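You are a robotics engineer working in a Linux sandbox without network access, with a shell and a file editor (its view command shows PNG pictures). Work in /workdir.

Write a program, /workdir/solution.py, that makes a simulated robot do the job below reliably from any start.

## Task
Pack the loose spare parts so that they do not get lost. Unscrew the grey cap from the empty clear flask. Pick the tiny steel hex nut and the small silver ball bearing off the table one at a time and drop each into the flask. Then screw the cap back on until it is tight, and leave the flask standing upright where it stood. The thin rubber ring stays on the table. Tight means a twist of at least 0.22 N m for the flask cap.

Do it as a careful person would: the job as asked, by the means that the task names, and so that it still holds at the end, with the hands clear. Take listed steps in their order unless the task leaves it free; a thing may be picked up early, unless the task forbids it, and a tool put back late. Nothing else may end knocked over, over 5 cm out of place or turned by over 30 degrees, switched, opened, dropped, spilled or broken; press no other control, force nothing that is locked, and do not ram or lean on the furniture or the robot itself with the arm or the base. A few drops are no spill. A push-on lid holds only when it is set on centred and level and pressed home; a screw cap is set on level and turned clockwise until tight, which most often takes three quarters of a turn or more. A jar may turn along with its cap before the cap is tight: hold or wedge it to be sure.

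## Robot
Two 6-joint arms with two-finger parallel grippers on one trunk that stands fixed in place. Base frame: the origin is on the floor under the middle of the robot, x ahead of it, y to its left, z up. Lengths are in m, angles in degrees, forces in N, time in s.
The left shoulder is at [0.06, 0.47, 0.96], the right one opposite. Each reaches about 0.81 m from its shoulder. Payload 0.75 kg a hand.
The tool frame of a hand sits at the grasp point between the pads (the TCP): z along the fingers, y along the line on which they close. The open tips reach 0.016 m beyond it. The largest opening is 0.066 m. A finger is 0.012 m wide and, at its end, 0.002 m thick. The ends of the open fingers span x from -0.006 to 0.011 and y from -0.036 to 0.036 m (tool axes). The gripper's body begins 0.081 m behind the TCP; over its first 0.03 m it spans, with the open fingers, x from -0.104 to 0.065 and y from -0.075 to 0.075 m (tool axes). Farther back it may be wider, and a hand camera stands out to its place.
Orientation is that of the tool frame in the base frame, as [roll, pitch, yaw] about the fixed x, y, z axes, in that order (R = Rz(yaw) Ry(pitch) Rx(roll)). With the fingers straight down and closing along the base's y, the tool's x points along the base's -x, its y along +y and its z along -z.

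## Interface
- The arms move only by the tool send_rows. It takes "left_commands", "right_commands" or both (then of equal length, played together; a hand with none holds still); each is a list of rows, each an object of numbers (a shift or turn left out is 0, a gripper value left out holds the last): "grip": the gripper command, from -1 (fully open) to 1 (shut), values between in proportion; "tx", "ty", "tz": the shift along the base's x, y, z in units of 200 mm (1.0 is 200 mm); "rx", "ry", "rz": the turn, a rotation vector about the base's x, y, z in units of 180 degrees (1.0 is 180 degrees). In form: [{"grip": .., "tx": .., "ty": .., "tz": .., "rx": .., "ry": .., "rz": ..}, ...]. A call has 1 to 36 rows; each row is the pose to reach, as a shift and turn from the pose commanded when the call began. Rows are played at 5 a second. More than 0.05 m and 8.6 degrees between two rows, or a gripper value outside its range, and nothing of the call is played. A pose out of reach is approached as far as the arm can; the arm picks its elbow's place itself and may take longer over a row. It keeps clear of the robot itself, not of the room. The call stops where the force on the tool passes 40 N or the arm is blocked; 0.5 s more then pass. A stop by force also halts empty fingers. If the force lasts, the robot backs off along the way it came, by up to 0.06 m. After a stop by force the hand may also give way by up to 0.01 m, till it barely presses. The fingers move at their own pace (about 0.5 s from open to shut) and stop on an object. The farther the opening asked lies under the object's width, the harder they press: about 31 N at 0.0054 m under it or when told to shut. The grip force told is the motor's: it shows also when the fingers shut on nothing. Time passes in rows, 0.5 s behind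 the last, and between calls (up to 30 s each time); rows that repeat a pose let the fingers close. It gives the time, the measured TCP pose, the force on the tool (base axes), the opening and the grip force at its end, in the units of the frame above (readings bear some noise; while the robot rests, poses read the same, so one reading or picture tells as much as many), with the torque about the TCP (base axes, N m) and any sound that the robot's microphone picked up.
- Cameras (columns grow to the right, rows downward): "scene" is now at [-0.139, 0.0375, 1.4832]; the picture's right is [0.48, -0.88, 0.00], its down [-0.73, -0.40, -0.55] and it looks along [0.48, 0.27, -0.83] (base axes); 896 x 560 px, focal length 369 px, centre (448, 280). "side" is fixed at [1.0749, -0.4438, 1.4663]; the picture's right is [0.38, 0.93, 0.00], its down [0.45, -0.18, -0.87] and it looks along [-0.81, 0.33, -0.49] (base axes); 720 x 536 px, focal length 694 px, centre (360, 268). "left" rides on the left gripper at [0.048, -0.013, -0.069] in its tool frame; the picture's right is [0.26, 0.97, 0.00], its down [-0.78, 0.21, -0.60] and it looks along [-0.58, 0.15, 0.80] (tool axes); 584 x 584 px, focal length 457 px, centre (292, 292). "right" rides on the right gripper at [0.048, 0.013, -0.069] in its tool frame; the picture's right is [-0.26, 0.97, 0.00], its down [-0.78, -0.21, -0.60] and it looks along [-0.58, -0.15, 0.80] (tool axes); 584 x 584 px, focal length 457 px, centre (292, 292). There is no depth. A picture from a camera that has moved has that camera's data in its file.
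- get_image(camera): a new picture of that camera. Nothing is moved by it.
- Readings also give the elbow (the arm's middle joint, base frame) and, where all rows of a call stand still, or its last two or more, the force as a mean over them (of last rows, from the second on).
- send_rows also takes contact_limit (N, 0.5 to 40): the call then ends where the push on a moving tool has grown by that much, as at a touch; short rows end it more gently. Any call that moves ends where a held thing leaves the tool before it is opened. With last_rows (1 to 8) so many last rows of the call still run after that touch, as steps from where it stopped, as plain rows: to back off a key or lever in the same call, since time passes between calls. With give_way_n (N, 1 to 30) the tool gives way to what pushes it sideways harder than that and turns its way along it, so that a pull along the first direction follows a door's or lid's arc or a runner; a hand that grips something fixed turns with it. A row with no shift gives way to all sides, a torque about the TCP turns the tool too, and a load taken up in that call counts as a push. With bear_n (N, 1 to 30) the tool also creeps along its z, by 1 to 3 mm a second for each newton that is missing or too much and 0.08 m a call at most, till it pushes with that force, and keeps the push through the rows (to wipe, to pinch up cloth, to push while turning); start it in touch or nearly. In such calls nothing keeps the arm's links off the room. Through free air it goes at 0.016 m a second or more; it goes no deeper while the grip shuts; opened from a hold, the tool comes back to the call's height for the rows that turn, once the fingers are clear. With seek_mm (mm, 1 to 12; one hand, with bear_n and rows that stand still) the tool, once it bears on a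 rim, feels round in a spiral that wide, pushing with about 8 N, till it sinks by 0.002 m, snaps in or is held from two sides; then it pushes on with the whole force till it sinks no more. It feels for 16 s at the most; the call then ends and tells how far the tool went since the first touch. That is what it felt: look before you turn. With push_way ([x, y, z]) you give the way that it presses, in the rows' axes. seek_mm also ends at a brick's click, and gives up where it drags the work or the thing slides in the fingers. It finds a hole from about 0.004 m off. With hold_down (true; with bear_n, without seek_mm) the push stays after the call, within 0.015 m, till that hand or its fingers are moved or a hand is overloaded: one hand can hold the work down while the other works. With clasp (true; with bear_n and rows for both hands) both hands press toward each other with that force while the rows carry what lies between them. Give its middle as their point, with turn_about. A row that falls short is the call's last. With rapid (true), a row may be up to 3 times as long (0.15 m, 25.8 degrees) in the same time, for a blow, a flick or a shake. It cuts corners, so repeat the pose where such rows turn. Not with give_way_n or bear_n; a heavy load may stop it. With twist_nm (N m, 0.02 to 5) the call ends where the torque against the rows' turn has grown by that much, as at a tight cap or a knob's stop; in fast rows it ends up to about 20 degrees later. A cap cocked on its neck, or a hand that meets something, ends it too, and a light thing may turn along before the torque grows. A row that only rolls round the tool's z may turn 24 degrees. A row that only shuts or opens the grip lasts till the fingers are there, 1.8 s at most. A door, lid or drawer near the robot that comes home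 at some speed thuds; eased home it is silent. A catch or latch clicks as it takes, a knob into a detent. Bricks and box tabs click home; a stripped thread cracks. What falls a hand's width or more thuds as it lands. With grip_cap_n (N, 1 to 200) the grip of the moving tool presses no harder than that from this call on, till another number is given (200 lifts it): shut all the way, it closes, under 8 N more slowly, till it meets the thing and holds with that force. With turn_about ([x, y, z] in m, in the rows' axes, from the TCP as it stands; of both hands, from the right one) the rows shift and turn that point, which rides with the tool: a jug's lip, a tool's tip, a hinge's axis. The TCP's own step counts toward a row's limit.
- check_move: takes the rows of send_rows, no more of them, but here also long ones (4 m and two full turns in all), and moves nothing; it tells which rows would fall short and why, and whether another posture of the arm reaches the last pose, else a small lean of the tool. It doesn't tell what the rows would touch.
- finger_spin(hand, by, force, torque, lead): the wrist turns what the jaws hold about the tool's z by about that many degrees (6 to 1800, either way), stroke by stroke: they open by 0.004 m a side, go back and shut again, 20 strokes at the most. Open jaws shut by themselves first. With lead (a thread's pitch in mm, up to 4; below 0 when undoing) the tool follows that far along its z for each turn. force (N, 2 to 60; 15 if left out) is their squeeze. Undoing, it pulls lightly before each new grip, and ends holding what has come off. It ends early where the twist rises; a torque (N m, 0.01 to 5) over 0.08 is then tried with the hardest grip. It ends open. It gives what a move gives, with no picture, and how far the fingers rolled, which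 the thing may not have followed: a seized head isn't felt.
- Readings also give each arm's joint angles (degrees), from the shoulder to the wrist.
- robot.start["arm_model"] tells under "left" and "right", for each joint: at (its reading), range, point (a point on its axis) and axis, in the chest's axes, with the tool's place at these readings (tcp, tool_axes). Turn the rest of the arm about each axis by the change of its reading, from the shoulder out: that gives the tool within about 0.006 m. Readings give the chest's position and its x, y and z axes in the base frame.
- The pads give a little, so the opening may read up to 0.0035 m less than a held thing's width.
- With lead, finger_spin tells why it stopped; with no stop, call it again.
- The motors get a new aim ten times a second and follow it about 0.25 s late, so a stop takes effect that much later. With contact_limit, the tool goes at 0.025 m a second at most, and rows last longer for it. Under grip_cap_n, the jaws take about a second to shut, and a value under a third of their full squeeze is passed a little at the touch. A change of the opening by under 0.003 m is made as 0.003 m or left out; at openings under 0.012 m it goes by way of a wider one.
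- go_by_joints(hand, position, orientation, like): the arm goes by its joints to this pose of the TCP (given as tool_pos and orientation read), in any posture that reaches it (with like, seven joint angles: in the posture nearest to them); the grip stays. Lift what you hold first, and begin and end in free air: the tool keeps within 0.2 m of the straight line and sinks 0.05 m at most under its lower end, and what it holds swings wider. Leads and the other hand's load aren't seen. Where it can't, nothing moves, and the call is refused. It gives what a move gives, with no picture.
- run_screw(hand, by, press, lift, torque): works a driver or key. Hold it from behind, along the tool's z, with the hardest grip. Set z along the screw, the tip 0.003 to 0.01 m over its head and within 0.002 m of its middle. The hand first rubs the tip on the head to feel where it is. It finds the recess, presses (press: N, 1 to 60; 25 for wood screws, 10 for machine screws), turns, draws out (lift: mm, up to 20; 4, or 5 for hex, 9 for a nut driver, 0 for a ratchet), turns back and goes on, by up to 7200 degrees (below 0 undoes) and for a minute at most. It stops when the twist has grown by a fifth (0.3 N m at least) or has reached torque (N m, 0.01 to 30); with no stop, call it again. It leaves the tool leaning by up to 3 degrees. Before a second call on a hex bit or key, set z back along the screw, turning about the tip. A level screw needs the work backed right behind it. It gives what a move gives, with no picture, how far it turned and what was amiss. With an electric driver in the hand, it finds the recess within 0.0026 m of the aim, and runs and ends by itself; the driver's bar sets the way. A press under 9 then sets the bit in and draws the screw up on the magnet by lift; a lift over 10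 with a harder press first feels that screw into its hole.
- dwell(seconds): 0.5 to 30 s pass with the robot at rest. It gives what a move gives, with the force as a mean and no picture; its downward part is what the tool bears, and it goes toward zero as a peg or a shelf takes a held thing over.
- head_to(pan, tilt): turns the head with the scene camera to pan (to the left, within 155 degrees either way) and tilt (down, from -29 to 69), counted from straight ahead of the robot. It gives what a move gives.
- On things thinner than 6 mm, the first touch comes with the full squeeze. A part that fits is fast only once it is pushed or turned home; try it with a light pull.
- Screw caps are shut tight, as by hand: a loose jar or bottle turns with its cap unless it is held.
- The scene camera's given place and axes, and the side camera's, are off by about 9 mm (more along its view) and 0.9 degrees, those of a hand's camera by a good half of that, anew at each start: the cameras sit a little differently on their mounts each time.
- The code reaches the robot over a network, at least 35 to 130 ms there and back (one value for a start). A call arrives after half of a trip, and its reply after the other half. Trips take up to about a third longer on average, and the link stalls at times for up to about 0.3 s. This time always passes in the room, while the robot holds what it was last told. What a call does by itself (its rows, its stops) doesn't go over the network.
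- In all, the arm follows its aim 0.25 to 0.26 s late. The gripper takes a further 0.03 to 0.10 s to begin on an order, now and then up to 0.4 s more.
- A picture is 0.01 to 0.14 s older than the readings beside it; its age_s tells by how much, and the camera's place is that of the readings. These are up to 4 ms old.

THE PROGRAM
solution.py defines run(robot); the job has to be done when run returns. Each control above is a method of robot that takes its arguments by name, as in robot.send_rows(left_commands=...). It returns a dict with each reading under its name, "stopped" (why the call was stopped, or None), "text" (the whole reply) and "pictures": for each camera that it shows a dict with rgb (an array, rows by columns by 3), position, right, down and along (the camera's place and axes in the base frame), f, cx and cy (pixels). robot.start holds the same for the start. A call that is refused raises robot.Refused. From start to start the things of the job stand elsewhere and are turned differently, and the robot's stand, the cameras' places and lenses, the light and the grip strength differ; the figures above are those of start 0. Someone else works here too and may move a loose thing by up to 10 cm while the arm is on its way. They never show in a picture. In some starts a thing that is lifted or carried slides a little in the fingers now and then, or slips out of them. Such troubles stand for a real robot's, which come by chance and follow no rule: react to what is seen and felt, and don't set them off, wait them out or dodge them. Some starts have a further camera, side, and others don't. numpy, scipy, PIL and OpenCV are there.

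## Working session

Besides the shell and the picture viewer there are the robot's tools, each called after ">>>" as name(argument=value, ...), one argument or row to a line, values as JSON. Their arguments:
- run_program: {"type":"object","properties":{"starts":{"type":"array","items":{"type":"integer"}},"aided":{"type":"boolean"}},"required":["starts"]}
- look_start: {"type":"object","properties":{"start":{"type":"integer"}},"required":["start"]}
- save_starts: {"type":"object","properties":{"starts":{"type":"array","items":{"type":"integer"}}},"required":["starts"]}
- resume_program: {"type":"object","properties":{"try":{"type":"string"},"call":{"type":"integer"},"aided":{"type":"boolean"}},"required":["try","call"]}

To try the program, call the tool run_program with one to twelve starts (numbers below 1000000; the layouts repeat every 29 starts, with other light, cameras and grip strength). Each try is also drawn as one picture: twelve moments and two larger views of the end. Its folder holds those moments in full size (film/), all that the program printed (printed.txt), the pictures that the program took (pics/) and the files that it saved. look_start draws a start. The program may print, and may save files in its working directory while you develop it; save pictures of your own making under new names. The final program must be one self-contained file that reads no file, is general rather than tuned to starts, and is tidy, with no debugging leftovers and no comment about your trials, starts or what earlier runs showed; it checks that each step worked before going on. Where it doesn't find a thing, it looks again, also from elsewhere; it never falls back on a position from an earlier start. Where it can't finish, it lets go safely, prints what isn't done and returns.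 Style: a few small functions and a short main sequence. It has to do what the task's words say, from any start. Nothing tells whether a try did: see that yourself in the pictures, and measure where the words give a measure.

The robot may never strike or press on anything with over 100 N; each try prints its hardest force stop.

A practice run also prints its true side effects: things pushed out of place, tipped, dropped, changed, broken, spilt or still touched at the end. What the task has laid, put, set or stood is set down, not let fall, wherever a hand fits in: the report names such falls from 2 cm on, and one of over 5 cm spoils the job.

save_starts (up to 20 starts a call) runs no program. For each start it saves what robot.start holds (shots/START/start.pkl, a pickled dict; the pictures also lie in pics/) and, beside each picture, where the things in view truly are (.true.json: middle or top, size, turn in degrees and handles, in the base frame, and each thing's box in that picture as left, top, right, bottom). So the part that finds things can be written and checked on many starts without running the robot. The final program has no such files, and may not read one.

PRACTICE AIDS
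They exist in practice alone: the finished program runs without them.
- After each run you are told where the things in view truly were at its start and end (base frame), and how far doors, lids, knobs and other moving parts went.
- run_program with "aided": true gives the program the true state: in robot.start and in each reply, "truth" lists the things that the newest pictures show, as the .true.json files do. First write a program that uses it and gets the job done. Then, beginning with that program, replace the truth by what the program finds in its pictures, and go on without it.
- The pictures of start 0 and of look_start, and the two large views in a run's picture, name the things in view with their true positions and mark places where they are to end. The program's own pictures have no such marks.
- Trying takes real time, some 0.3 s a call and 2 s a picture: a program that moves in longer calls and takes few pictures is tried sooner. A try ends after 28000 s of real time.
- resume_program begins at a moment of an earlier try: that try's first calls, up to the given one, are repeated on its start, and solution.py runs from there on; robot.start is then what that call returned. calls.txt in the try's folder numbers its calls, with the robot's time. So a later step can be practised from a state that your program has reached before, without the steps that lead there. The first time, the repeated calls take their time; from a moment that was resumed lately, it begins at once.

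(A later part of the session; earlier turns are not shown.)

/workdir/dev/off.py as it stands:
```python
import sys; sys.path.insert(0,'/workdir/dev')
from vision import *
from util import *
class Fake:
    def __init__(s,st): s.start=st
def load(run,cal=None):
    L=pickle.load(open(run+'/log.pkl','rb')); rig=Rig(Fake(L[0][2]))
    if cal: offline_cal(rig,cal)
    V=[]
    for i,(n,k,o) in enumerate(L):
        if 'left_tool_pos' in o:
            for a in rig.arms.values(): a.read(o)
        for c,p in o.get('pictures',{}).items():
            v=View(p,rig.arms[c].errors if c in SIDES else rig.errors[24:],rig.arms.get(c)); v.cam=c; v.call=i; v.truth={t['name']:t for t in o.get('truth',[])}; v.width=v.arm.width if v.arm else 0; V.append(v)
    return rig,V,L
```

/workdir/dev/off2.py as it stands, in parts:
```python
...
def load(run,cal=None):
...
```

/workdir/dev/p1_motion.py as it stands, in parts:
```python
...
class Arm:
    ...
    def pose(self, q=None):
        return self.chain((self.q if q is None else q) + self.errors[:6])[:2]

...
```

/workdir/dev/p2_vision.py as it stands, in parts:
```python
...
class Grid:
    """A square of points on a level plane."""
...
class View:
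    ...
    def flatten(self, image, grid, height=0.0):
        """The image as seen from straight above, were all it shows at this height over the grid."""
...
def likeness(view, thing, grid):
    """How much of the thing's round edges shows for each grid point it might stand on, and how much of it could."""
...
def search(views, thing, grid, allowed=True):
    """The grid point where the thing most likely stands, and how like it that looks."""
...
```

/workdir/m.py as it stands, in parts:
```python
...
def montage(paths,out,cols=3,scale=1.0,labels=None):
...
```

```bash
cd /workdir && cat dev/cal.py && cat dev/cal2.py && cat dev/off2.py && cat dev/util.py && cat solution.py
```

```text
from vision import *

TIPS = np.array([[0.0086, -0.033, 0.016], [0.0086, 0.033, 0.016]])   # leading corners of the open fingers


def largest(mask):
    """The largest connected part of a mask."""
    labels = cv2.connectedComponents(np.uint8(mask))[1]
    return labels == 1 + np.argmax(np.bincount(labels.ravel(), minlength=2)[1:])


def fingertips(view, brightest):
    """Pixels of the fingers' leading corners in a picture where only the fingers are dark."""
    corners = []
    for tip in TIPS:
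        guess, beyond = view.project(np.array([tip, tip + [0.001, -0.01 * tip[1], 0.001]]), view.mount())
        left, top = np.int32(guess) - 70
        patch = cv2.resize(np.float32(brightest[top:top + 140, left:left + 140]), None, fx=4, fy=4)
        dark = np.argwhere(largest(patch < np.percentile(patch, [3, 60]).mean()))[:, ::-1] / 4 - 0.375 + [left, top]
        along = dark @ unit(beyond - guess)
        corners.append(dark[along > along.max() - 1].mean(axis=0))
    return np.array(corners)


def features(view, mask):
    """Rays to the picture's distinct spots, in the camera's axes, and their descriptors."""
    points, codes = cv2.SIFT_create(1500, contrastThreshold=0.02).detectAndCompute(view.grey, mask)
    if len(points) < 2:
        return np.ones((2, 3)), np.zeros((2, 128), np.float32)
    rays = np.c_[(np.array([point.pt for point in points]) - 0.25 - view.centre) / view.f, np.ones(len(points))]
    return rays / np.linalg.norm(rays, axis=1, keepdims=True), np.sqrt(codes / codes.sum(1, keepdims=True))


def skew(a, b, base):
    """Angle by which rays a and b, from two places that lie base apart, fail to meet."""
    return np.sum(np.cross(a, b) * base, axis=-1) / np.sqrt(np.sum(np.cross(a, base) ** 2 + np.cross(b, base) ** 2, axis=-1))


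def matches(views, found, slack):
    """Spots seen in two pictures: the numbers of both views and the rays of both."""
    pairs = []
    for i, j in itertools.combinations(range(len(views)), 2):
        (p, rot), (p2, rot2) = views[i].pose(), views[j].pose()
        good = [m for m, n in cv2.BFMatcher().knnMatch(found[i][1], found[j][1], k=2) if m.distance < 0.75 * n.distance]
        a, b = found[i][0][[m.queryIdx for m in good]], found[j][0][[m.trainIdx for m in good]]
        likely = np.abs(skew(a @ rot.T, b @ rot2.T, p2 - p)) < slack
        a, b = a[likely], b[likely]
        if len(a) >= 12:
            fits = cv2.findEssentialMat(a[:, :2] / a[:, 2:], b[:, :2] / b[:, 2:], np.eye(3), cv2.RANSAC, 0.999, 0.002)[1]
            if fits is not None and fits.sum() >= 10:
                keep = np.flatnonzero(fits)
                pairs += [(i, j, a[k], b[k]) for k in keep[::1 + len(keep) // 60]]
    return [np.array(column) for column in zip(*pairs)]


def calibrate(rig, views):
    """Finds the joint offsets and camera mounts with which all pictures agree. Gives the share of spots that do."""
    masks, tips = {None: None}, []
    for arm in rig.arms.values():
        own = [view for view in views if view.arm is arm]
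        brightest = np.max([view.grey for view in own], axis=0)
        masks[arm] = cv2.erode(np.uint8(brightest > 0.45 * np.median(brightest)), np.ones((13, 13)))
        tips.append((own[0], fingertips(own[0], brightest)))
    found = [features(view, masks[view.arm]) for view in views]
    spread = np.r_[np.tile([0.03, 0.008, 0.008, 0.05, 0.04, 0.04] + [0.004] * 3 + [0.008] * 3, 2), [0.01] * 3, [0.015] * 3]

    def misses(errors):
        rig.errors[:] = errors
        places, axes = map(np.array, zip(*[view.pose() for view in views]))
        rays = skew(np.einsum("nij,nj->ni", axes[i], a), np.einsum("nij,nj->ni", axes[j], b), places[j] - places[i])
        return rays * views[-1].f, np.ravel([view.project(TIPS, view.mount()) - seen for view, seen in tips])

    errors = np.zeros(30)
    for slack, scales in (0.12, (30, 30, 10, 10, 4, 4, 2)), (0.01, (2, 1, 1, 0.7, 0.7, 0.7)):
        i, j, a, b = matches(views, found, slack)
        for scale in scales:
            rays, corners = misses(errors)
            weight = np.r_[1 / (1 + (rays / scale) ** 2) / scale, 2 / (1 + (corners / (4 * scale)) ** 2) / scale]
            miss = np.r_[rays, corners]
            jac = np.transpose([np.concatenate(misses(errors + nudge)) - miss for nudge in 1e-6 * np.eye(30)]) / 1e-6
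            errors -= np.linalg.lstsq(np.r_[jac * weight[:, None], np.diag(1 / spread)], np.r_[miss * weight, errors / spread], rcond=None)[0]
        rays, corners = misses(errors)
        if DEBUG: print('  n',len(rays),'med %.2f in %.2f'%(np.median(abs(rays)),(abs(rays)<1).mean()),corners.round(1), np.bincount(np.r_[i,j][np.tile(abs(rays)<1,2)]), 'cross',((i>0)&(i<9)&(j>=9)&(abs(rays)<1)).sum())
    return np.mean(np.abs(rays) < 1)
DEBUG=True
from off import *
from cal import fingertips,TIPS,skew
from metric import metric
import time,types
def features(view,mask,O):
    g=view.grey
    if O['pre']:
        l=np.log(np.float32(g)+O.get('eps',20)); l=l-cv2.GaussianBlur(l,(0,0),20); g=np.uint8(np.clip(128+l*O['pre'],0,255))
    points,codes=cv2.SIFT_create(O['n'],contrastThreshold=O['ct']).detectAndCompute(g,mask)
    rays=np.c_[(np.array([p.pt for p in points])-.25-view.centre)/view.f,np.ones(len(points))]
    return rays/np.linalg.norm(rays,axis=1,keepdims=True),np.sqrt(codes/codes.sum(1,keepdims=True)),np.array([p.size for p in points])
def matches(views,found,slack,O):
    pairs=[]
    for i,j in itertools.combinations(range(len(views)),2):
        (p,rot),(p2,rot2)=views[i].pose(),views[j].pose(); A,B=found[i][0],found[j][0]
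        D=np.sqrt(np.maximum(2-2*found[i][1]@found[j][1].T,0))
        if O['guide'] and slack<.05:
            t=unit(p2-p); a,b=A@rot.T,B@rot2.T; n=np.cross(a,t); n/=np.linalg.norm(n,axis=1,keepdims=True)
            D=D+(np.abs(n@b.T)>O['guide']*slack)+((a@t)[:,None]<(b@t)[None])
        m=D.argmin(1); two=np.partition(D,1,axis=1)[:,:2]; k=np.flatnonzero((two[:,0]<O['ratio']*two[:,1])&(two[:,0]<O['dmax'])&(D.argmin(0)[m]==np.arange(len(m))))
        k=k[np.abs(skew(A[k]@rot.T,B[m[k]]@rot2.T,p2-p))<slack]; a,b=A[k],B[m[k]]; size=np.hypot(found[i][2][k],found[j][2][m[k]])
        if len(a)>=O['min']:
            if slack>.05 or O['ransac']:
                fits=cv2.findEssentialMat(a[:,:2]/a[:,2:],b[:,:2]/b[:,2:],np.eye(3),cv2.RANSAC,.999,.002)[1]
                if fits is None or fits.sum()<O['min']: continue
                keep=np.flatnonzero(fits)
            else: keep=np.arange(len(a))
            pairs+=[(i,j,a[k],b[k],size[k]) for k in keep[::1+len(keep)//O['cap']]]
    return [np.array(c) for c in zip(*pairs)]
def calibrate(rig,views,O):
    masks,tips={None:None},[]; sag=np.zeros(6)
    for k,arm in enumerate(rig.arms.values()):
        own=[v for v in views if v.arm is arm]; brightest=np.max([v.grey for v in own],axis=0)
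        masks[arm]=cv2.erode(np.uint8(brightest>.45*np.median(brightest)),np.ones((13,13))); tips.append((own[0],fingertips(own[0],brightest)))
        if O['sag']:
            lv={}
            def pose(q,arm=arm,k=k,lv=lv):
                if id(q) not in lv: lv[id(q)]=arm.levers(q)[[1,2,4]]
                b=arm.errors[:6].copy(); b[[1,2,4]]+=sag[3*k:3*k+3]*lv[id(q)]; return arm.chain(q+b)[:2]
            arm.pose=pose
    found=[features(v,masks[v.arm],O) for v in views]
    spread=np.r_[np.tile([.02,O['s23'],O['s23'],.05,.04,.04]+[.004]*3+[.008]*3,2),[.01]*3,[.015]*3,[O['sag'] or 1e-5]*6]
    def misses(e):
        rig.errors[:]=e[:30]; sag[:]=e[30:]; P,R=map(np.array,zip(*[v.pose() for v in views]))
        return skew(np.einsum('nij,nj->ni',R[i],a),np.einsum('nij,nj->ni',R[j],b),P[j]-P[i])*457/(1+size*O['size']),np.ravel([v.project(TIPS,v.mount())-s for v,s in tips])
    e=np.zeros(36)
    for slack,scales in O['plan']:
        i,j,a,b,size=matches(views,found,slack,O)
        for sc in scales:
            rays,corners=misses(e); w=np.r_[1/(1+(rays/sc)**2)**O['pw']/sc,O['tw']/(1+(corners/(4*sc))**2)/sc]; miss=np.r_[rays,corners]
            jac=np.transpose([np.concatenate(misses(e+n))-miss for n in 1e-6*np.eye(36)])/1e-6; A=np.r_[jac*w[:,None],np.diag(1/spread)]
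            e-=np.linalg.lstsq(A,np.r_[miss*w,e/spread],rcond=None)[0]
        rays,corners=misses(e)
    return e,len(rays),np.median(abs(rays)),np.sqrt(np.diag(np.linalg.inv(A.T@A)))
BASE=dict(pre=0,n=1500,ct=.02,guide=0,ratio=.75,dmax=.6,min=10,ransac=1,cap=60,sag=0,s23=.008,size=0,pw=1,tw=2,plan=[(.12,(30,30,10,10,4,4,2)),(.01,(2,1,1,.7,.7,.7))])
if __name__=='__main__':
    import glob
    D=[]
    for run in sorted(glob.glob('runs/*/obs.pkl')):
        run=run[:-8]; rig,V,L=load(run); D.append((run,rig,[v for v in V if v.call>0][:17]))
    for arg in sys.argv[1:]:
        O={**BASE,**eval('dict(%s)'%arg)}; out=[]; t=time.time()
        for run,rig,V in D:
            for a in rig.arms.values(): a.__dict__.pop('pose',None)
            rig.errors[:]=0; e,n,med,sd=calibrate(rig,V,O); o,rms=metric(run,V); out.append((rms,n,med,np.degrees(sd[[0,1,2,13,14]]).mean()))
            if O.get('v'): print(run,o.round(1),np.degrees(e[[0,1,2,12,13,14]]).round(2),np.degrees(e[30:]).round(2))
        out=np.array(out); print(arg,'|',out[:,0].round(1),'mean',out.mean(0).round(2),'%.0fs'%((time.time()-t)/len(D)),flush=True)
import sys,pickle,types,glob,time; sys.path.insert(0,'/workdir'); from m import montage
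exec(''.join(open(f).read() for f in sorted(glob.glob('/workdir/dev/p[0-9]_*.py'))))
np.set_printoptions(precision=4,suppress=True,linewidth=200)
def load(run,cal=None):
    L=pickle.load(open(run+'/log.pkl','rb')); rig=types.SimpleNamespace(robot=types.SimpleNamespace(start=L[0][2]),errors=np.zeros(30))
    rig.arms={s:Arm(rig,s,rig.errors[12*i:12*i+12]) for i,s in enumerate(SIDES)}
    try: rig.errors[:]=np.load((cal or run)+'/errors.npy')
    except FileNotFoundError: pass
    V=[]
    for i,(n,k,o) in enumerate(L):
        if 'left_tool_pos' in o:
            for a in rig.arms.values(): a.read(o)
        for c,p in o.get('pictures',{}).items():
            v=View(p,rig.arms[c].errors if c in SIDES else rig.errors[24:],rig.arms.get(c)); v.cam=c; v.call=i; v.truth={t['name']:t for t in o.get('truth',[])}; V.append(v)
    return rig,V,L
import pickle, numpy as np
np.set_printoptions(precision=4,suppress=True,linewidth=200)
class Log:
    "records every call"
    def __init__(s,robot): s.r=robot; s.start=robot.start; s.Refused=robot.Refused; s.log=[('start',{},robot.start)]
    def __getattr__(s,n):
        f=getattr(s.r,n)
        def g(**k):
            o=f(**k); s.log.append((n,k,o)); return o
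        return g
    def save(s): pickle.dump(s.log,open('log.pkl','wb'))
    def truth(s):
        for n,k,o in s.log[::-1]:
            if 'truth' in o: return {t['name']:t for t in o['truth']}
def logged(main):
    def run(robot):
        robot=Log(robot)
        try: main(robot)
        finally: robot.save()
    return run
def offline_cal(rig,run):
    x=pickle.load(open(run+'/ba.pkl','rb'))[0]
    for a,y in zip(rig.arms.values(),(x[:15],x[15:30])): a.errors[:]=y[:12]
def resumed(robot,run):
    if 'arm_model' not in robot.start: robot.start['arm_model']=pickle.load(open(run+'/log.pkl','rb'))[0][2]['arm_model']
import sys; sys.path.insert(0,'/workdir/dev')
from motion import *
from util import *
PARK=np.radians([0,-25,100,0,105,0])
SURVEY=np.radians([[9,-24,119,19,46,27],[37,11,73,9,47,113],[69,-11,94,8,77,39],[57,-30,99,-3,106,50],[58,-14,108,-51,101,-22],[54,-16,101,-22,112,-34],[60,19,48,-17,92,12],[15,6,79,24,108,33]])
@logged
def run(robot):
    rig=Rig(robot)
    for a in rig.arms.values(): a.swing(PARK,pace=1.4)
    robot.head_to(pan=0,tilt=45); robot.get_image(camera='scene')
    for s,a in rig.arms.items():
        for q in SURVEY:
            o=a.swing(q,pace=1.4,rest=2); robot.get_image(camera=s)
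            if o['stopped']: print(o['stopped'])
        a.swing(PARK,pace=1.4)
```

```bash
cd /workdir && cat dev/t11.py && cat m.py && ls runs/010_start4/pics runs/009_start0/pics runs/008_start0/pics | grep -v json && cat runs/009_start0/calls.txt | tail -40 && cat shots/3/pics/*scene*.true.json
```

```text
from off2 import *
ims=[]
for run in sys.argv[1:]:
    rig,V,L=load(run); V=[v for v in V if v.call>0][:17]; T={}
    for v in V: T.update(v.truth)
    g=Grid([.55,0,.8],.65,.005); edge,store=table_maps(V[0],g); im=np.dstack([np.uint8(V[0].flatten(V[0].rgb[...,c],g)) for c in(2,1,0)])
    im[(edge>0)&(edge<.008)]=0,0,255; im[(store>0)&(store<.008)]=0,255,255; ims.append(cv2.resize(im,None,fx=2,fy=2))
    G=Grid([.5,0,.8],.45,.001); allowed=g.sample(edge,G.points())>.015
    for th,name in(CAPPED,'water flask'),(BEARING,'small ball bearing'),(NUT,'steel nut'):
        t=time.time(); X=np.array(T[name]['centre']); p,s=search(V,th,G,allowed); t=time.time()-t; p2,s2=search(V,th,G,allowed&(apart(G.points(),X)>.02)); p3,s3=search(V[:1],th,G,allowed)
        print(run,th.name,((p-X)*1e3)[:2].round(),'%.2f'%s,'second %.2f'%s2,p2[:2],'scene',((p3-X)*1e3)[:2].round(),'%.2f'%s3,'t %.1f'%t)
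v=V[3]; im=v.rgb[...,::-1].copy(); im[v.clear(0)==0,2]=200; ims.append(im)
v=V[12]; im=v.rgb[...,::-1].copy(); im[v.clear(0)==0,2]=200; ims.append(im)
montage(ims,'v/a.png',4,.8)
import sys,cv2,numpy as np
def montage(paths,out,cols=3,scale=1.0,labels=None):
    ims=[cv2.imread(p) if isinstance(p,str) else p for p in paths]
    ims=[cv2.resize(i,None,fx=scale,fy=scale,interpolation=cv2.INTER_AREA if scale<1 else cv2.INTER_CUBIC) for i in ims]
    h=max(i.shape[0] for i in ims);w=max(i.shape[1] for i in ims)
    rows=(len(ims)+cols-1)//cols
    M=np.zeros((rows*h,cols*w,3),np.uint8)
    for k,i in enumerate(ims):
        r,c=divmod(k,cols); M[r*h:r*h+i.shape[0],c*w:c*w+i.shape[1]]=i
        l=labels[k] if labels else (paths[k].split('/')[-1][:-4] if isinstance(paths[k],str) else str(k))
        cv2.putText(M,l,(c*w+4,r*h+16),0,.5,(0,255,255),1)
    cv2.imwrite(out,M)
if __name__=='__main__':
    montage(sys.argv[4:],sys.argv[1],int(sys.argv[2]),float(sys.argv[3]))
runs/008_start0/pics:
081_side.png
084_left.png
088_left.png
090_left.png
093_left.png
095_left.png
099_scene.png
101_side.png
103_right.png
106_scene.png
111_left.png
116_left.png
119_left.png
122_left.png
124_left.png
126_left.png
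130_left.png
133_left.png
135_left.png
137_left.png
141_left.png
143_left.png
145_left.png
147_left.png
150_left.png
152_left.png
156_left.png
160_left.png
162_left.png
164_left.png
165_scene.png
166_side.png

runs/009_start0/pics:
168_side.png
174_right.png
179_side.png
188_left.png
190_left.png
192_left.png
194_left.png
197_left.png
199_left.png
200_right.png
201_side.png
203_side.png
205_side.png
208_side.png
210_side.png
212_side.png
214_side.png
216_side.png
218_side.png
220_side.png
223_side.png
225_side.png
227_side.png
229_side.png
231_side.png

runs/010_start4/pics:
000_left.png
000_right.png
000_scene.png
000_side.png
005_scene.png
007_left.png
010_left.png
012_left.png
015_left.png
017_left.png
020_left.png
022_left.png
025_left.png
028_right.png
031_right.png
033_right.png
036_right.png
038_right.png
041_right.png
043_right.png
046_right.png
159 215.0 s send_rows
160 215.1 s get_image
161 216.7 s send_rows
162 216.7 s get_image
163 219.9 s send_rows
164 220.0 s get_image
165 226.0 s send_rows
166 226.1 s get_image
167 227.1 s send_rows
168 227.1 s get_image
169 227.2 s get_image
170 227.3 s get_image
171 228.7 s send_rows
172 228.7 s get_image
173 230.3 s send_rows
174 230.4 s get_image
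175 232.2 s send_rows
176 232.4 s get_image
177 233.6 s send_rows
178 233.7 s get_image
179 235.7 s send_rows
180 235.8 s get_image
181 236.6 s send_rows
182 236.7 s get_image
183 238.9 s send_rows
184 239.0 s get_image
185 241.1 s send_rows
186 241.2 s get_image
187 243.4 s send_rows
188 243.5 s get_image
189 245.7 s send_rows
190 245.7 s get_image
191 247.9 s send_rows
192 247.9 s get_image
193 250.1 s send_rows
194 250.2 s get_image
195 252.4 s send_rows
196 252.4 s get_image
197 254.6 s send_rows
198 254.7 s get_image
{"time_s": 0.0, "things": [{"name": "water flask", "centre": [0.305, 0.009, 0.887], "size": [0.048, 0.048, 0.174], "yaw": 33.0, "tilt": 0, "foot_top_z": [0.8, 0.974], "box": [412, 225, 439, 273]}, {"name": "small ball bearing", "centre": [0.321, 0.111, 0.804], "size": [0.028, 0.028, 0.008], "yaw": -81.0, "tilt": 0, "foot_top_z": [0.8, 0.808], "box": [376, 255, 389, 267]}, {"name": "steel nut", "centre": [0.419, -0.213, 0.802], "size": [0.012, 0.01, 0.005], "yaw": 40.0, "tilt": 0, "foot_top_z": [0.8, 0.805]}, {"name": "flask cap", "centre": [0.305, 0.009, 0.959], "size": [0.044, 0.044, 0.036], "yaw": 33.0, "tilt": 0, "foot_top_z": [0.941, 0.977], "box": [411, 203, 435, 234]}, {"name": "o-ring", "centre": [0.486, -0.25, 0.801], "size": [0.022, 0.022, 0.002], "yaw": -90.0, "tilt": 0, "foot_top_z": [0.8, 0.802]}]}
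```

View /workdir/runs/009_start0/film.png

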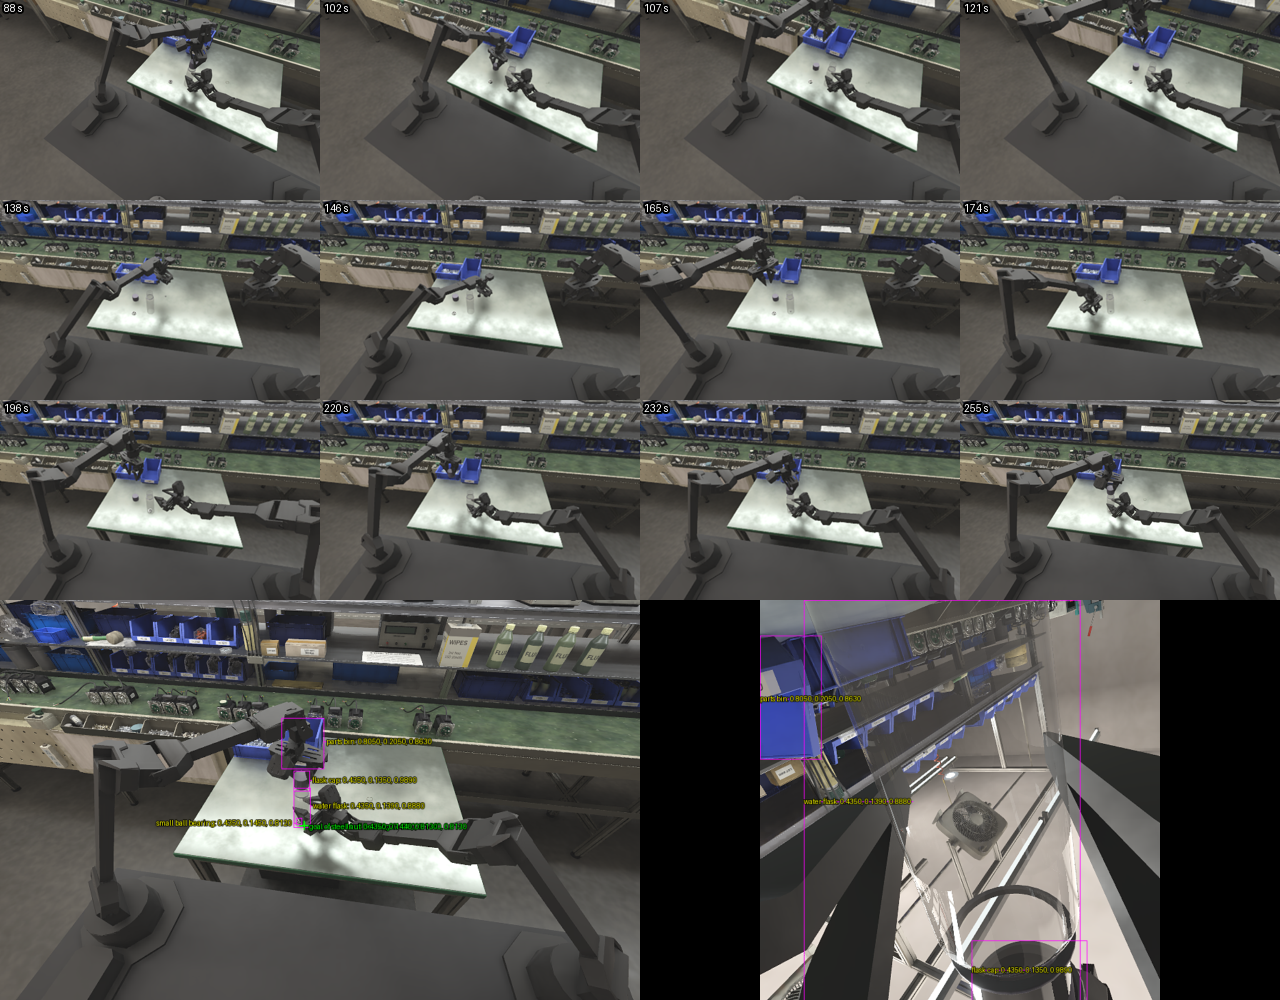

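```bash
cd /workdir && python3 m.py v/a.png 3 0.8 runs/009_start0/pics/{174_right,188_left,192_left,194_left,197_left,199_left,200_right}.png runs/008_start0/pics/{130_left,135_left}.png
```

```text
(no output)
```

View /workdir/v/a.png

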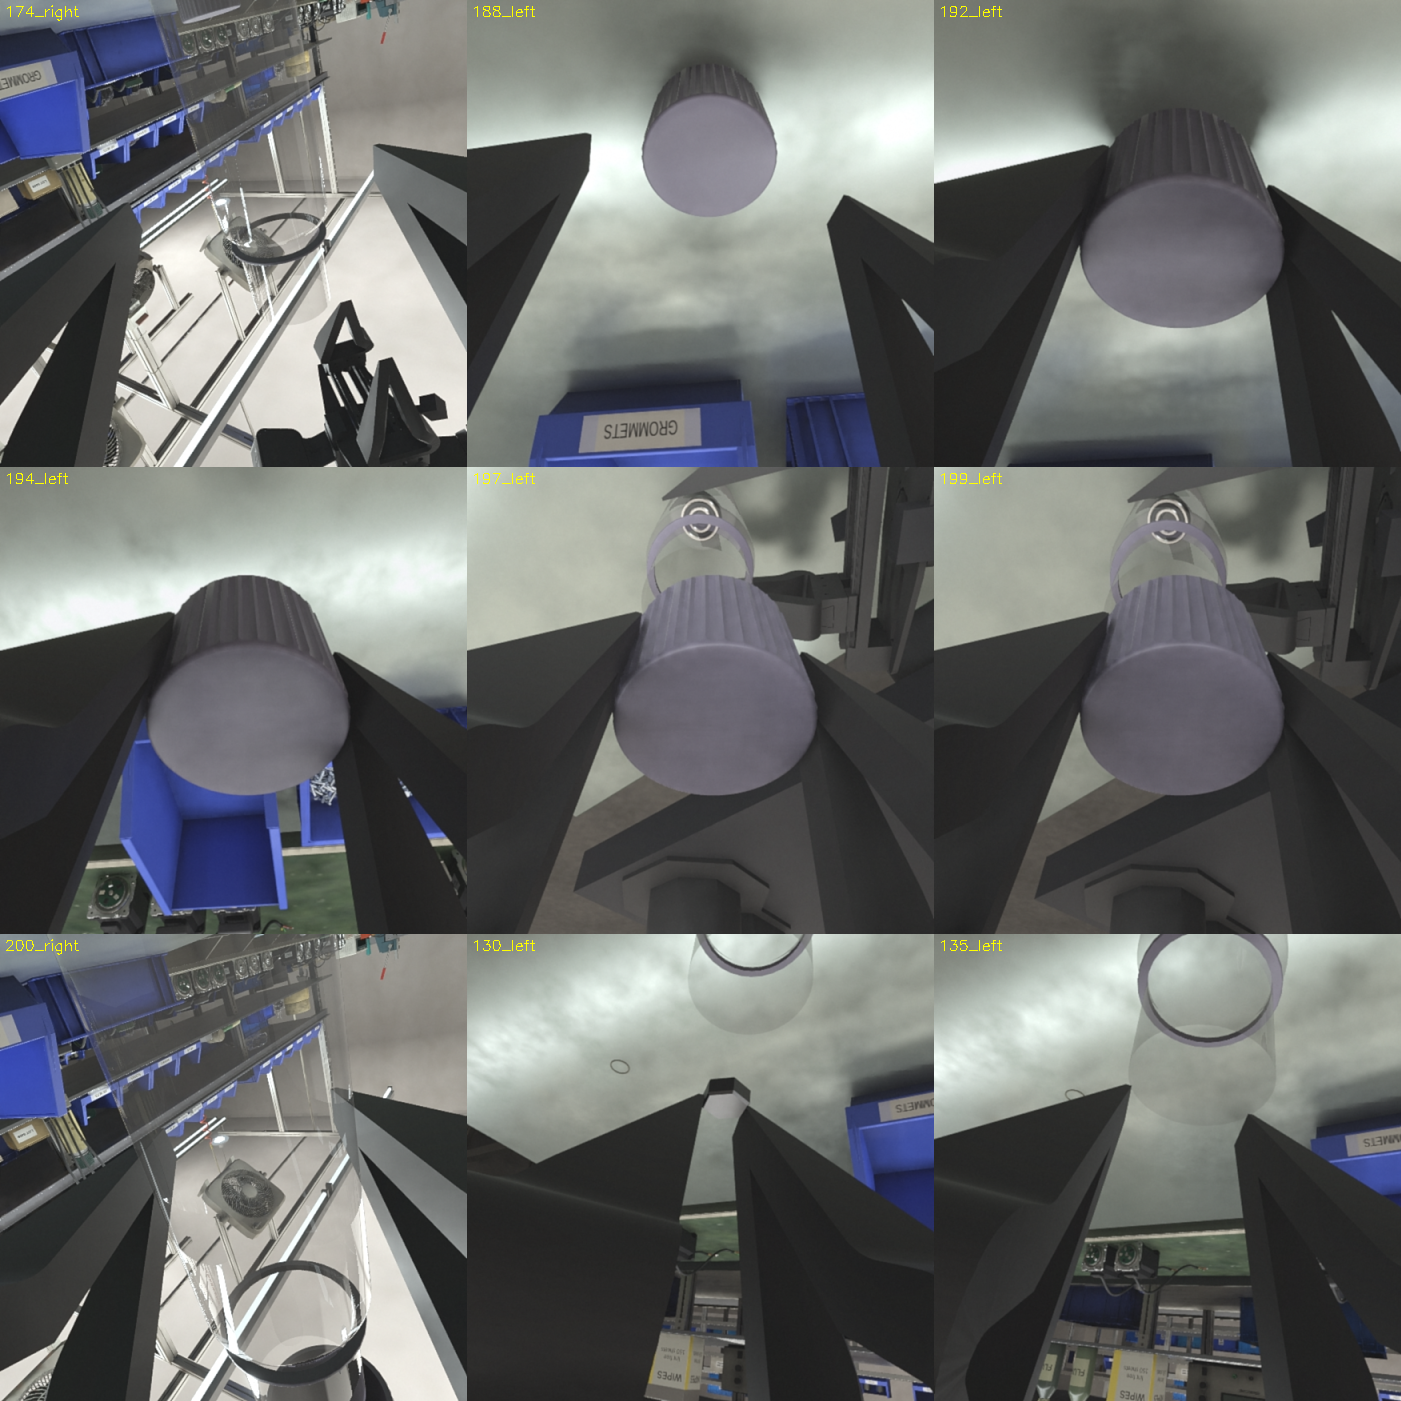

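```bash
cd /workdir && ls runs/008_start0 runs/009_start0 && cat runs/008_start0/solution.py 2>/dev/null; cat > dev/t12.py <<'E'
from off2 import *
ims=[]
for run in sys.argv[1:]:
    rig,V,L=load(run); V=[v for v in V if v.call>0][:17]; T={}
    for v in V: T.update(v.truth)
    for name,th in(('small ball bearing',BEARING),('steel nut',NUT),('o-ring',Thing('r',{.002:[.01]},.025,True))):
        X=np.array(T[name]['centre']); X[2]=.8
        p,s=search(V,th,Grid(X,.04,.001)); 
        W=sorted([v for v in V if likeness(v,th,Grid(p,.03,.001))[1][30,30]>.9],key=lambda v:np.linalg.norm(v.pose()[0]-p))
        g=Grid(p,.025,.0004); h=list(th.rings)[0]
        for v in (W[:3]+W[-1:]*3)[:3]+[V[0]]: ims.append(np.dstack([np.uint8(v.flatten(v.rgb[...,c],g,h)) for c in(2,1,0)]))
        print(run,name,len(W),[round(np.linalg.norm(v.pose()[0]-p),2) for v in W])
montage(ims,'v/a.png',12,1,labels=['']*len(ims))
E
python3 dev/t12.py runs/010_*
```

```text
runs/008_start0:
calls.txt
film
film.png
log.pkl
pics
printed.txt
solution.py

runs/009_start0:
calls.txt
film
film.png
log.pkl
pics
printed.txt
solution.py
import sys; sys.path.insert(0,'/workdir/dev')
from motion import *
from util import *
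@logged
def run(robot):
    print('arm_model' in robot.start); resumed(robot,'/workdir/runs/007_start0')
    rig=Rig(robot); offline_cal(rig,'/workdir/runs/004_start0'); W,H=rig.arms['left'],rig.arms['right']
    OFF=np.array([-.0038,-.0015,-.002])
    def head(a,p): return np.arctan2(*(p-a.shoulder)[1::-1])
    def show(tag,a,p=None,R=None):
        p1,R1=a.pose(); print(len(robot.log)-1,tag,a.side,p1,'err mm',None if p is None else ((p1-p)*1e3).round(1),None if R is None else np.degrees(turn_vector(R1@R.T)).round(1),'w',a.width,'F',a.force,'tw %.2f'%a.twist)
    def truth(cam='side'):
        robot.get_image(camera=cam); t=robot.truth(); print('   ',[(k[-5:],v['centre'],v['yaw'],v['tilt']) for k,v in t.items() if k[-5:] in('flask','k cap','l nut','aring')])
    p,_=W.pose(); D=np.array([.52,.27,.798+.0235]); R3=tool_axes(head(W,D),0,0)
    W.swing(W.solve(np.r_[D[:2],p[2]+.01],R3,W.q*[1,1,1,1,1,0])); W.line(D+UP*.02,R3); W.settle(D+UP*.02,R3); show('over',W,D,R3)
    W.line(D-UP*.004,R3,step=.005); show('down',W,D,R3); truth(); W.grip(.066,rest=2); W.line(D+UP*.06,R3); truth('left')
    W.line(D+UP*.22,R3)
    M=np.array([.432,.141,.974])+OFF
    for up,back,lean,spin in [(.08,.0,0,0),(.04,0,0,0),(.04,0,0,90),(.02,0,20,0)]:
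        R=tool_axes(head(W,M),np.radians(lean),np.radians(spin)); W.swing(W.solve(M+UP*up,R)); show('look',W,M+UP*up,R); truth('left')
    W.line(M+[0,.1,.12],R); robot.head_to(pan=8,tilt=45); truth('scene')
    p,R=H.pose(); H.grip(.066,rest=3); truth(); H.line(p-R[:,2]*.07,R,step=.01); truth('right'); H.line(p-R[:,2]*.1+UP*.2,R); truth('scene')
    H.swing(H.solve(np.array([.3,-.3,1.1]),tool_axes(.6)))
    for name,X,lean,op in [('nut',np.array([.592,.061,.8]),25,.03),('bearing',np.array([.399,.247,.8]),0,.046)]:
        X=X+OFF; R=tool_axes(head(W,X),np.radians(lean),0 if lean else np.radians(-90)); tip=np.array([.006*(lean>0),0,.016]); P=X-R@tip
        W.swing(W.solve(np.r_[P[:2]-R[:2,2]*.3,1.06],R)); W.line(P+UP*.1-R[:,2]*.03,R,grip=op); truth('left'); W.line(P+UP*.03,R); W.settle(P+UP*.03,R); truth('left')
        W.line(P+UP*.008,R,step=.006); W.settle(P+UP*.008,R); show(name,W,P,R); truth('left')
        W.line(P-UP*.002,R,step=.004); show(name,W,P,R); truth('left')
        W.grip(0,rest=3); show('grip',W,P,R); truth('left')
        W.line(P+UP*.03,R,step=.008); show('lift',W,P,R); truth('left')
        p=W.pose()[0]; W.line(np.r_[p[:2]-R[:2,2]*.2,1.03],R)
        R=tool_axes(head(W,M),np.radians(lean)); P=M+UP*.004-R@tip
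        W.swing(W.solve(P+UP*.04,R)); truth('left'); W.line(P+UP*.01,R,step=.008); W.settle(P+UP*.005,R); show('drop',W,P,R); truth('left')
        o=W.grip(op,rest=3); print(o['text'][-200:]); truth('left'); W.line(P+UP*.07,R); truth('left')
    truth('scene'); truth()
runs/010_start13 small ball bearing 4 [np.float64(0.41), np.float64(0.43), np.float64(0.51), np.float64(0.8)]
runs/010_start13 steel nut 5 [np.float64(0.4), np.float64(0.42), np.float64(0.46), np.float64(0.54), np.float64(0.85)]
runs/010_start13 o-ring 5 [np.float64(0.39), np.float64(0.43), np.float64(0.54), np.float64(0.68), np.float64(0.97)]
runs/010_start19 small ball bearing 5 [np.float64(0.41), np.float64(0.45), np.float64(0.51), np.float64(0.55), np.float64(0.87)]
runs/010_start19 steel nut 9 [np.float64(0.43), np.float64(0.49), np.float64(0.51), np.float64(0.55), np.float64(0.58), np.float64(0.61), np.float64(0.61), np.float64(0.67), np.float64(1.01)]
runs/010_start19 o-ring 8 [np.float64(0.44), np.float64(0.46), np.float64(0.47), np.float64(0.54), np.float64(0.64), np.float64(0.65), np.float64(0.76), np.float64(1.05)]
runs/010_start22 small ball bearing 7 [np.float64(0.48), np.float64(0.52), np.float64(0.52), np.float64(0.55), np.float64(0.62), np.float64(0.62), np.float64(0.95)]
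runs/010_start22 steel nut 7 [np.float64(0.4), np.float64(0.44), np.float64(0.46), np.float64(0.49), np.float64(0.61), np.float64(0.72), np.float64(0.99)]
runs/010_start22 o-ring 7 [np.float64(0.44), np.float64(0.47), np.float64(0.48), np.float64(0.53), np.float64(0.66), np.float64(0.77), np.float64(1.04)]
runs/010_start4 small ball bearing 4 [np.float64(0.4), np.float64(0.42), np.float64(0.46), np.float64(0.84)]
runs/010_start4 steel nut 5 [np.float64(0.41), np.float64(0.44), np.float64(0.45), np.float64(0.54), np.float64(0.85)]
runs/010_start4 o-ring 7 [np.float64(0.42), np.float64(0.49), np.float64(0.53), np.float64(0.54), np.float64(0.59), np.float64(0.64), np.float64(0.97)]
runs/010_start5 small ball bearing 5 [np.float64(0.5), np.float64(0.52), np.float64(0.55), np.float64(0.6), np.float64(0.94)]
runs/010_start5 steel nut 7 [np.float64(0.47), np.float64(0.5), np.float64(0.57), np.float64(0.63), np.float64(0.69), np.float64(0.74), np.float64(1.06)]
runs/010_start5 o-ring 8 [np.float64(0.47), np.float64(0.5), np.float64(0.51), np.float64(0.57), np.float64(0.69), np.float64(0.69), np.float64(0.81), np.float64(1.09)]
runs/010_start9 small ball bearing 5 [np.float64(0.4), np.float64(0.43), np.float64(0.5), np.float64(0.64), np.float64(0.9)]
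runs/010_start9 steel nut 5 [np.float64(0.41), np.float64(0.51), np.float64(0.55), np.float64(0.56), np.float64(0.9)]
runs/010_start9 o-ring 6 [np.float64(0.47), np.float64(0.52), np.float64(0.53), np.float64(0.56), np.float64(0.62), np.float64(0.96)]
```

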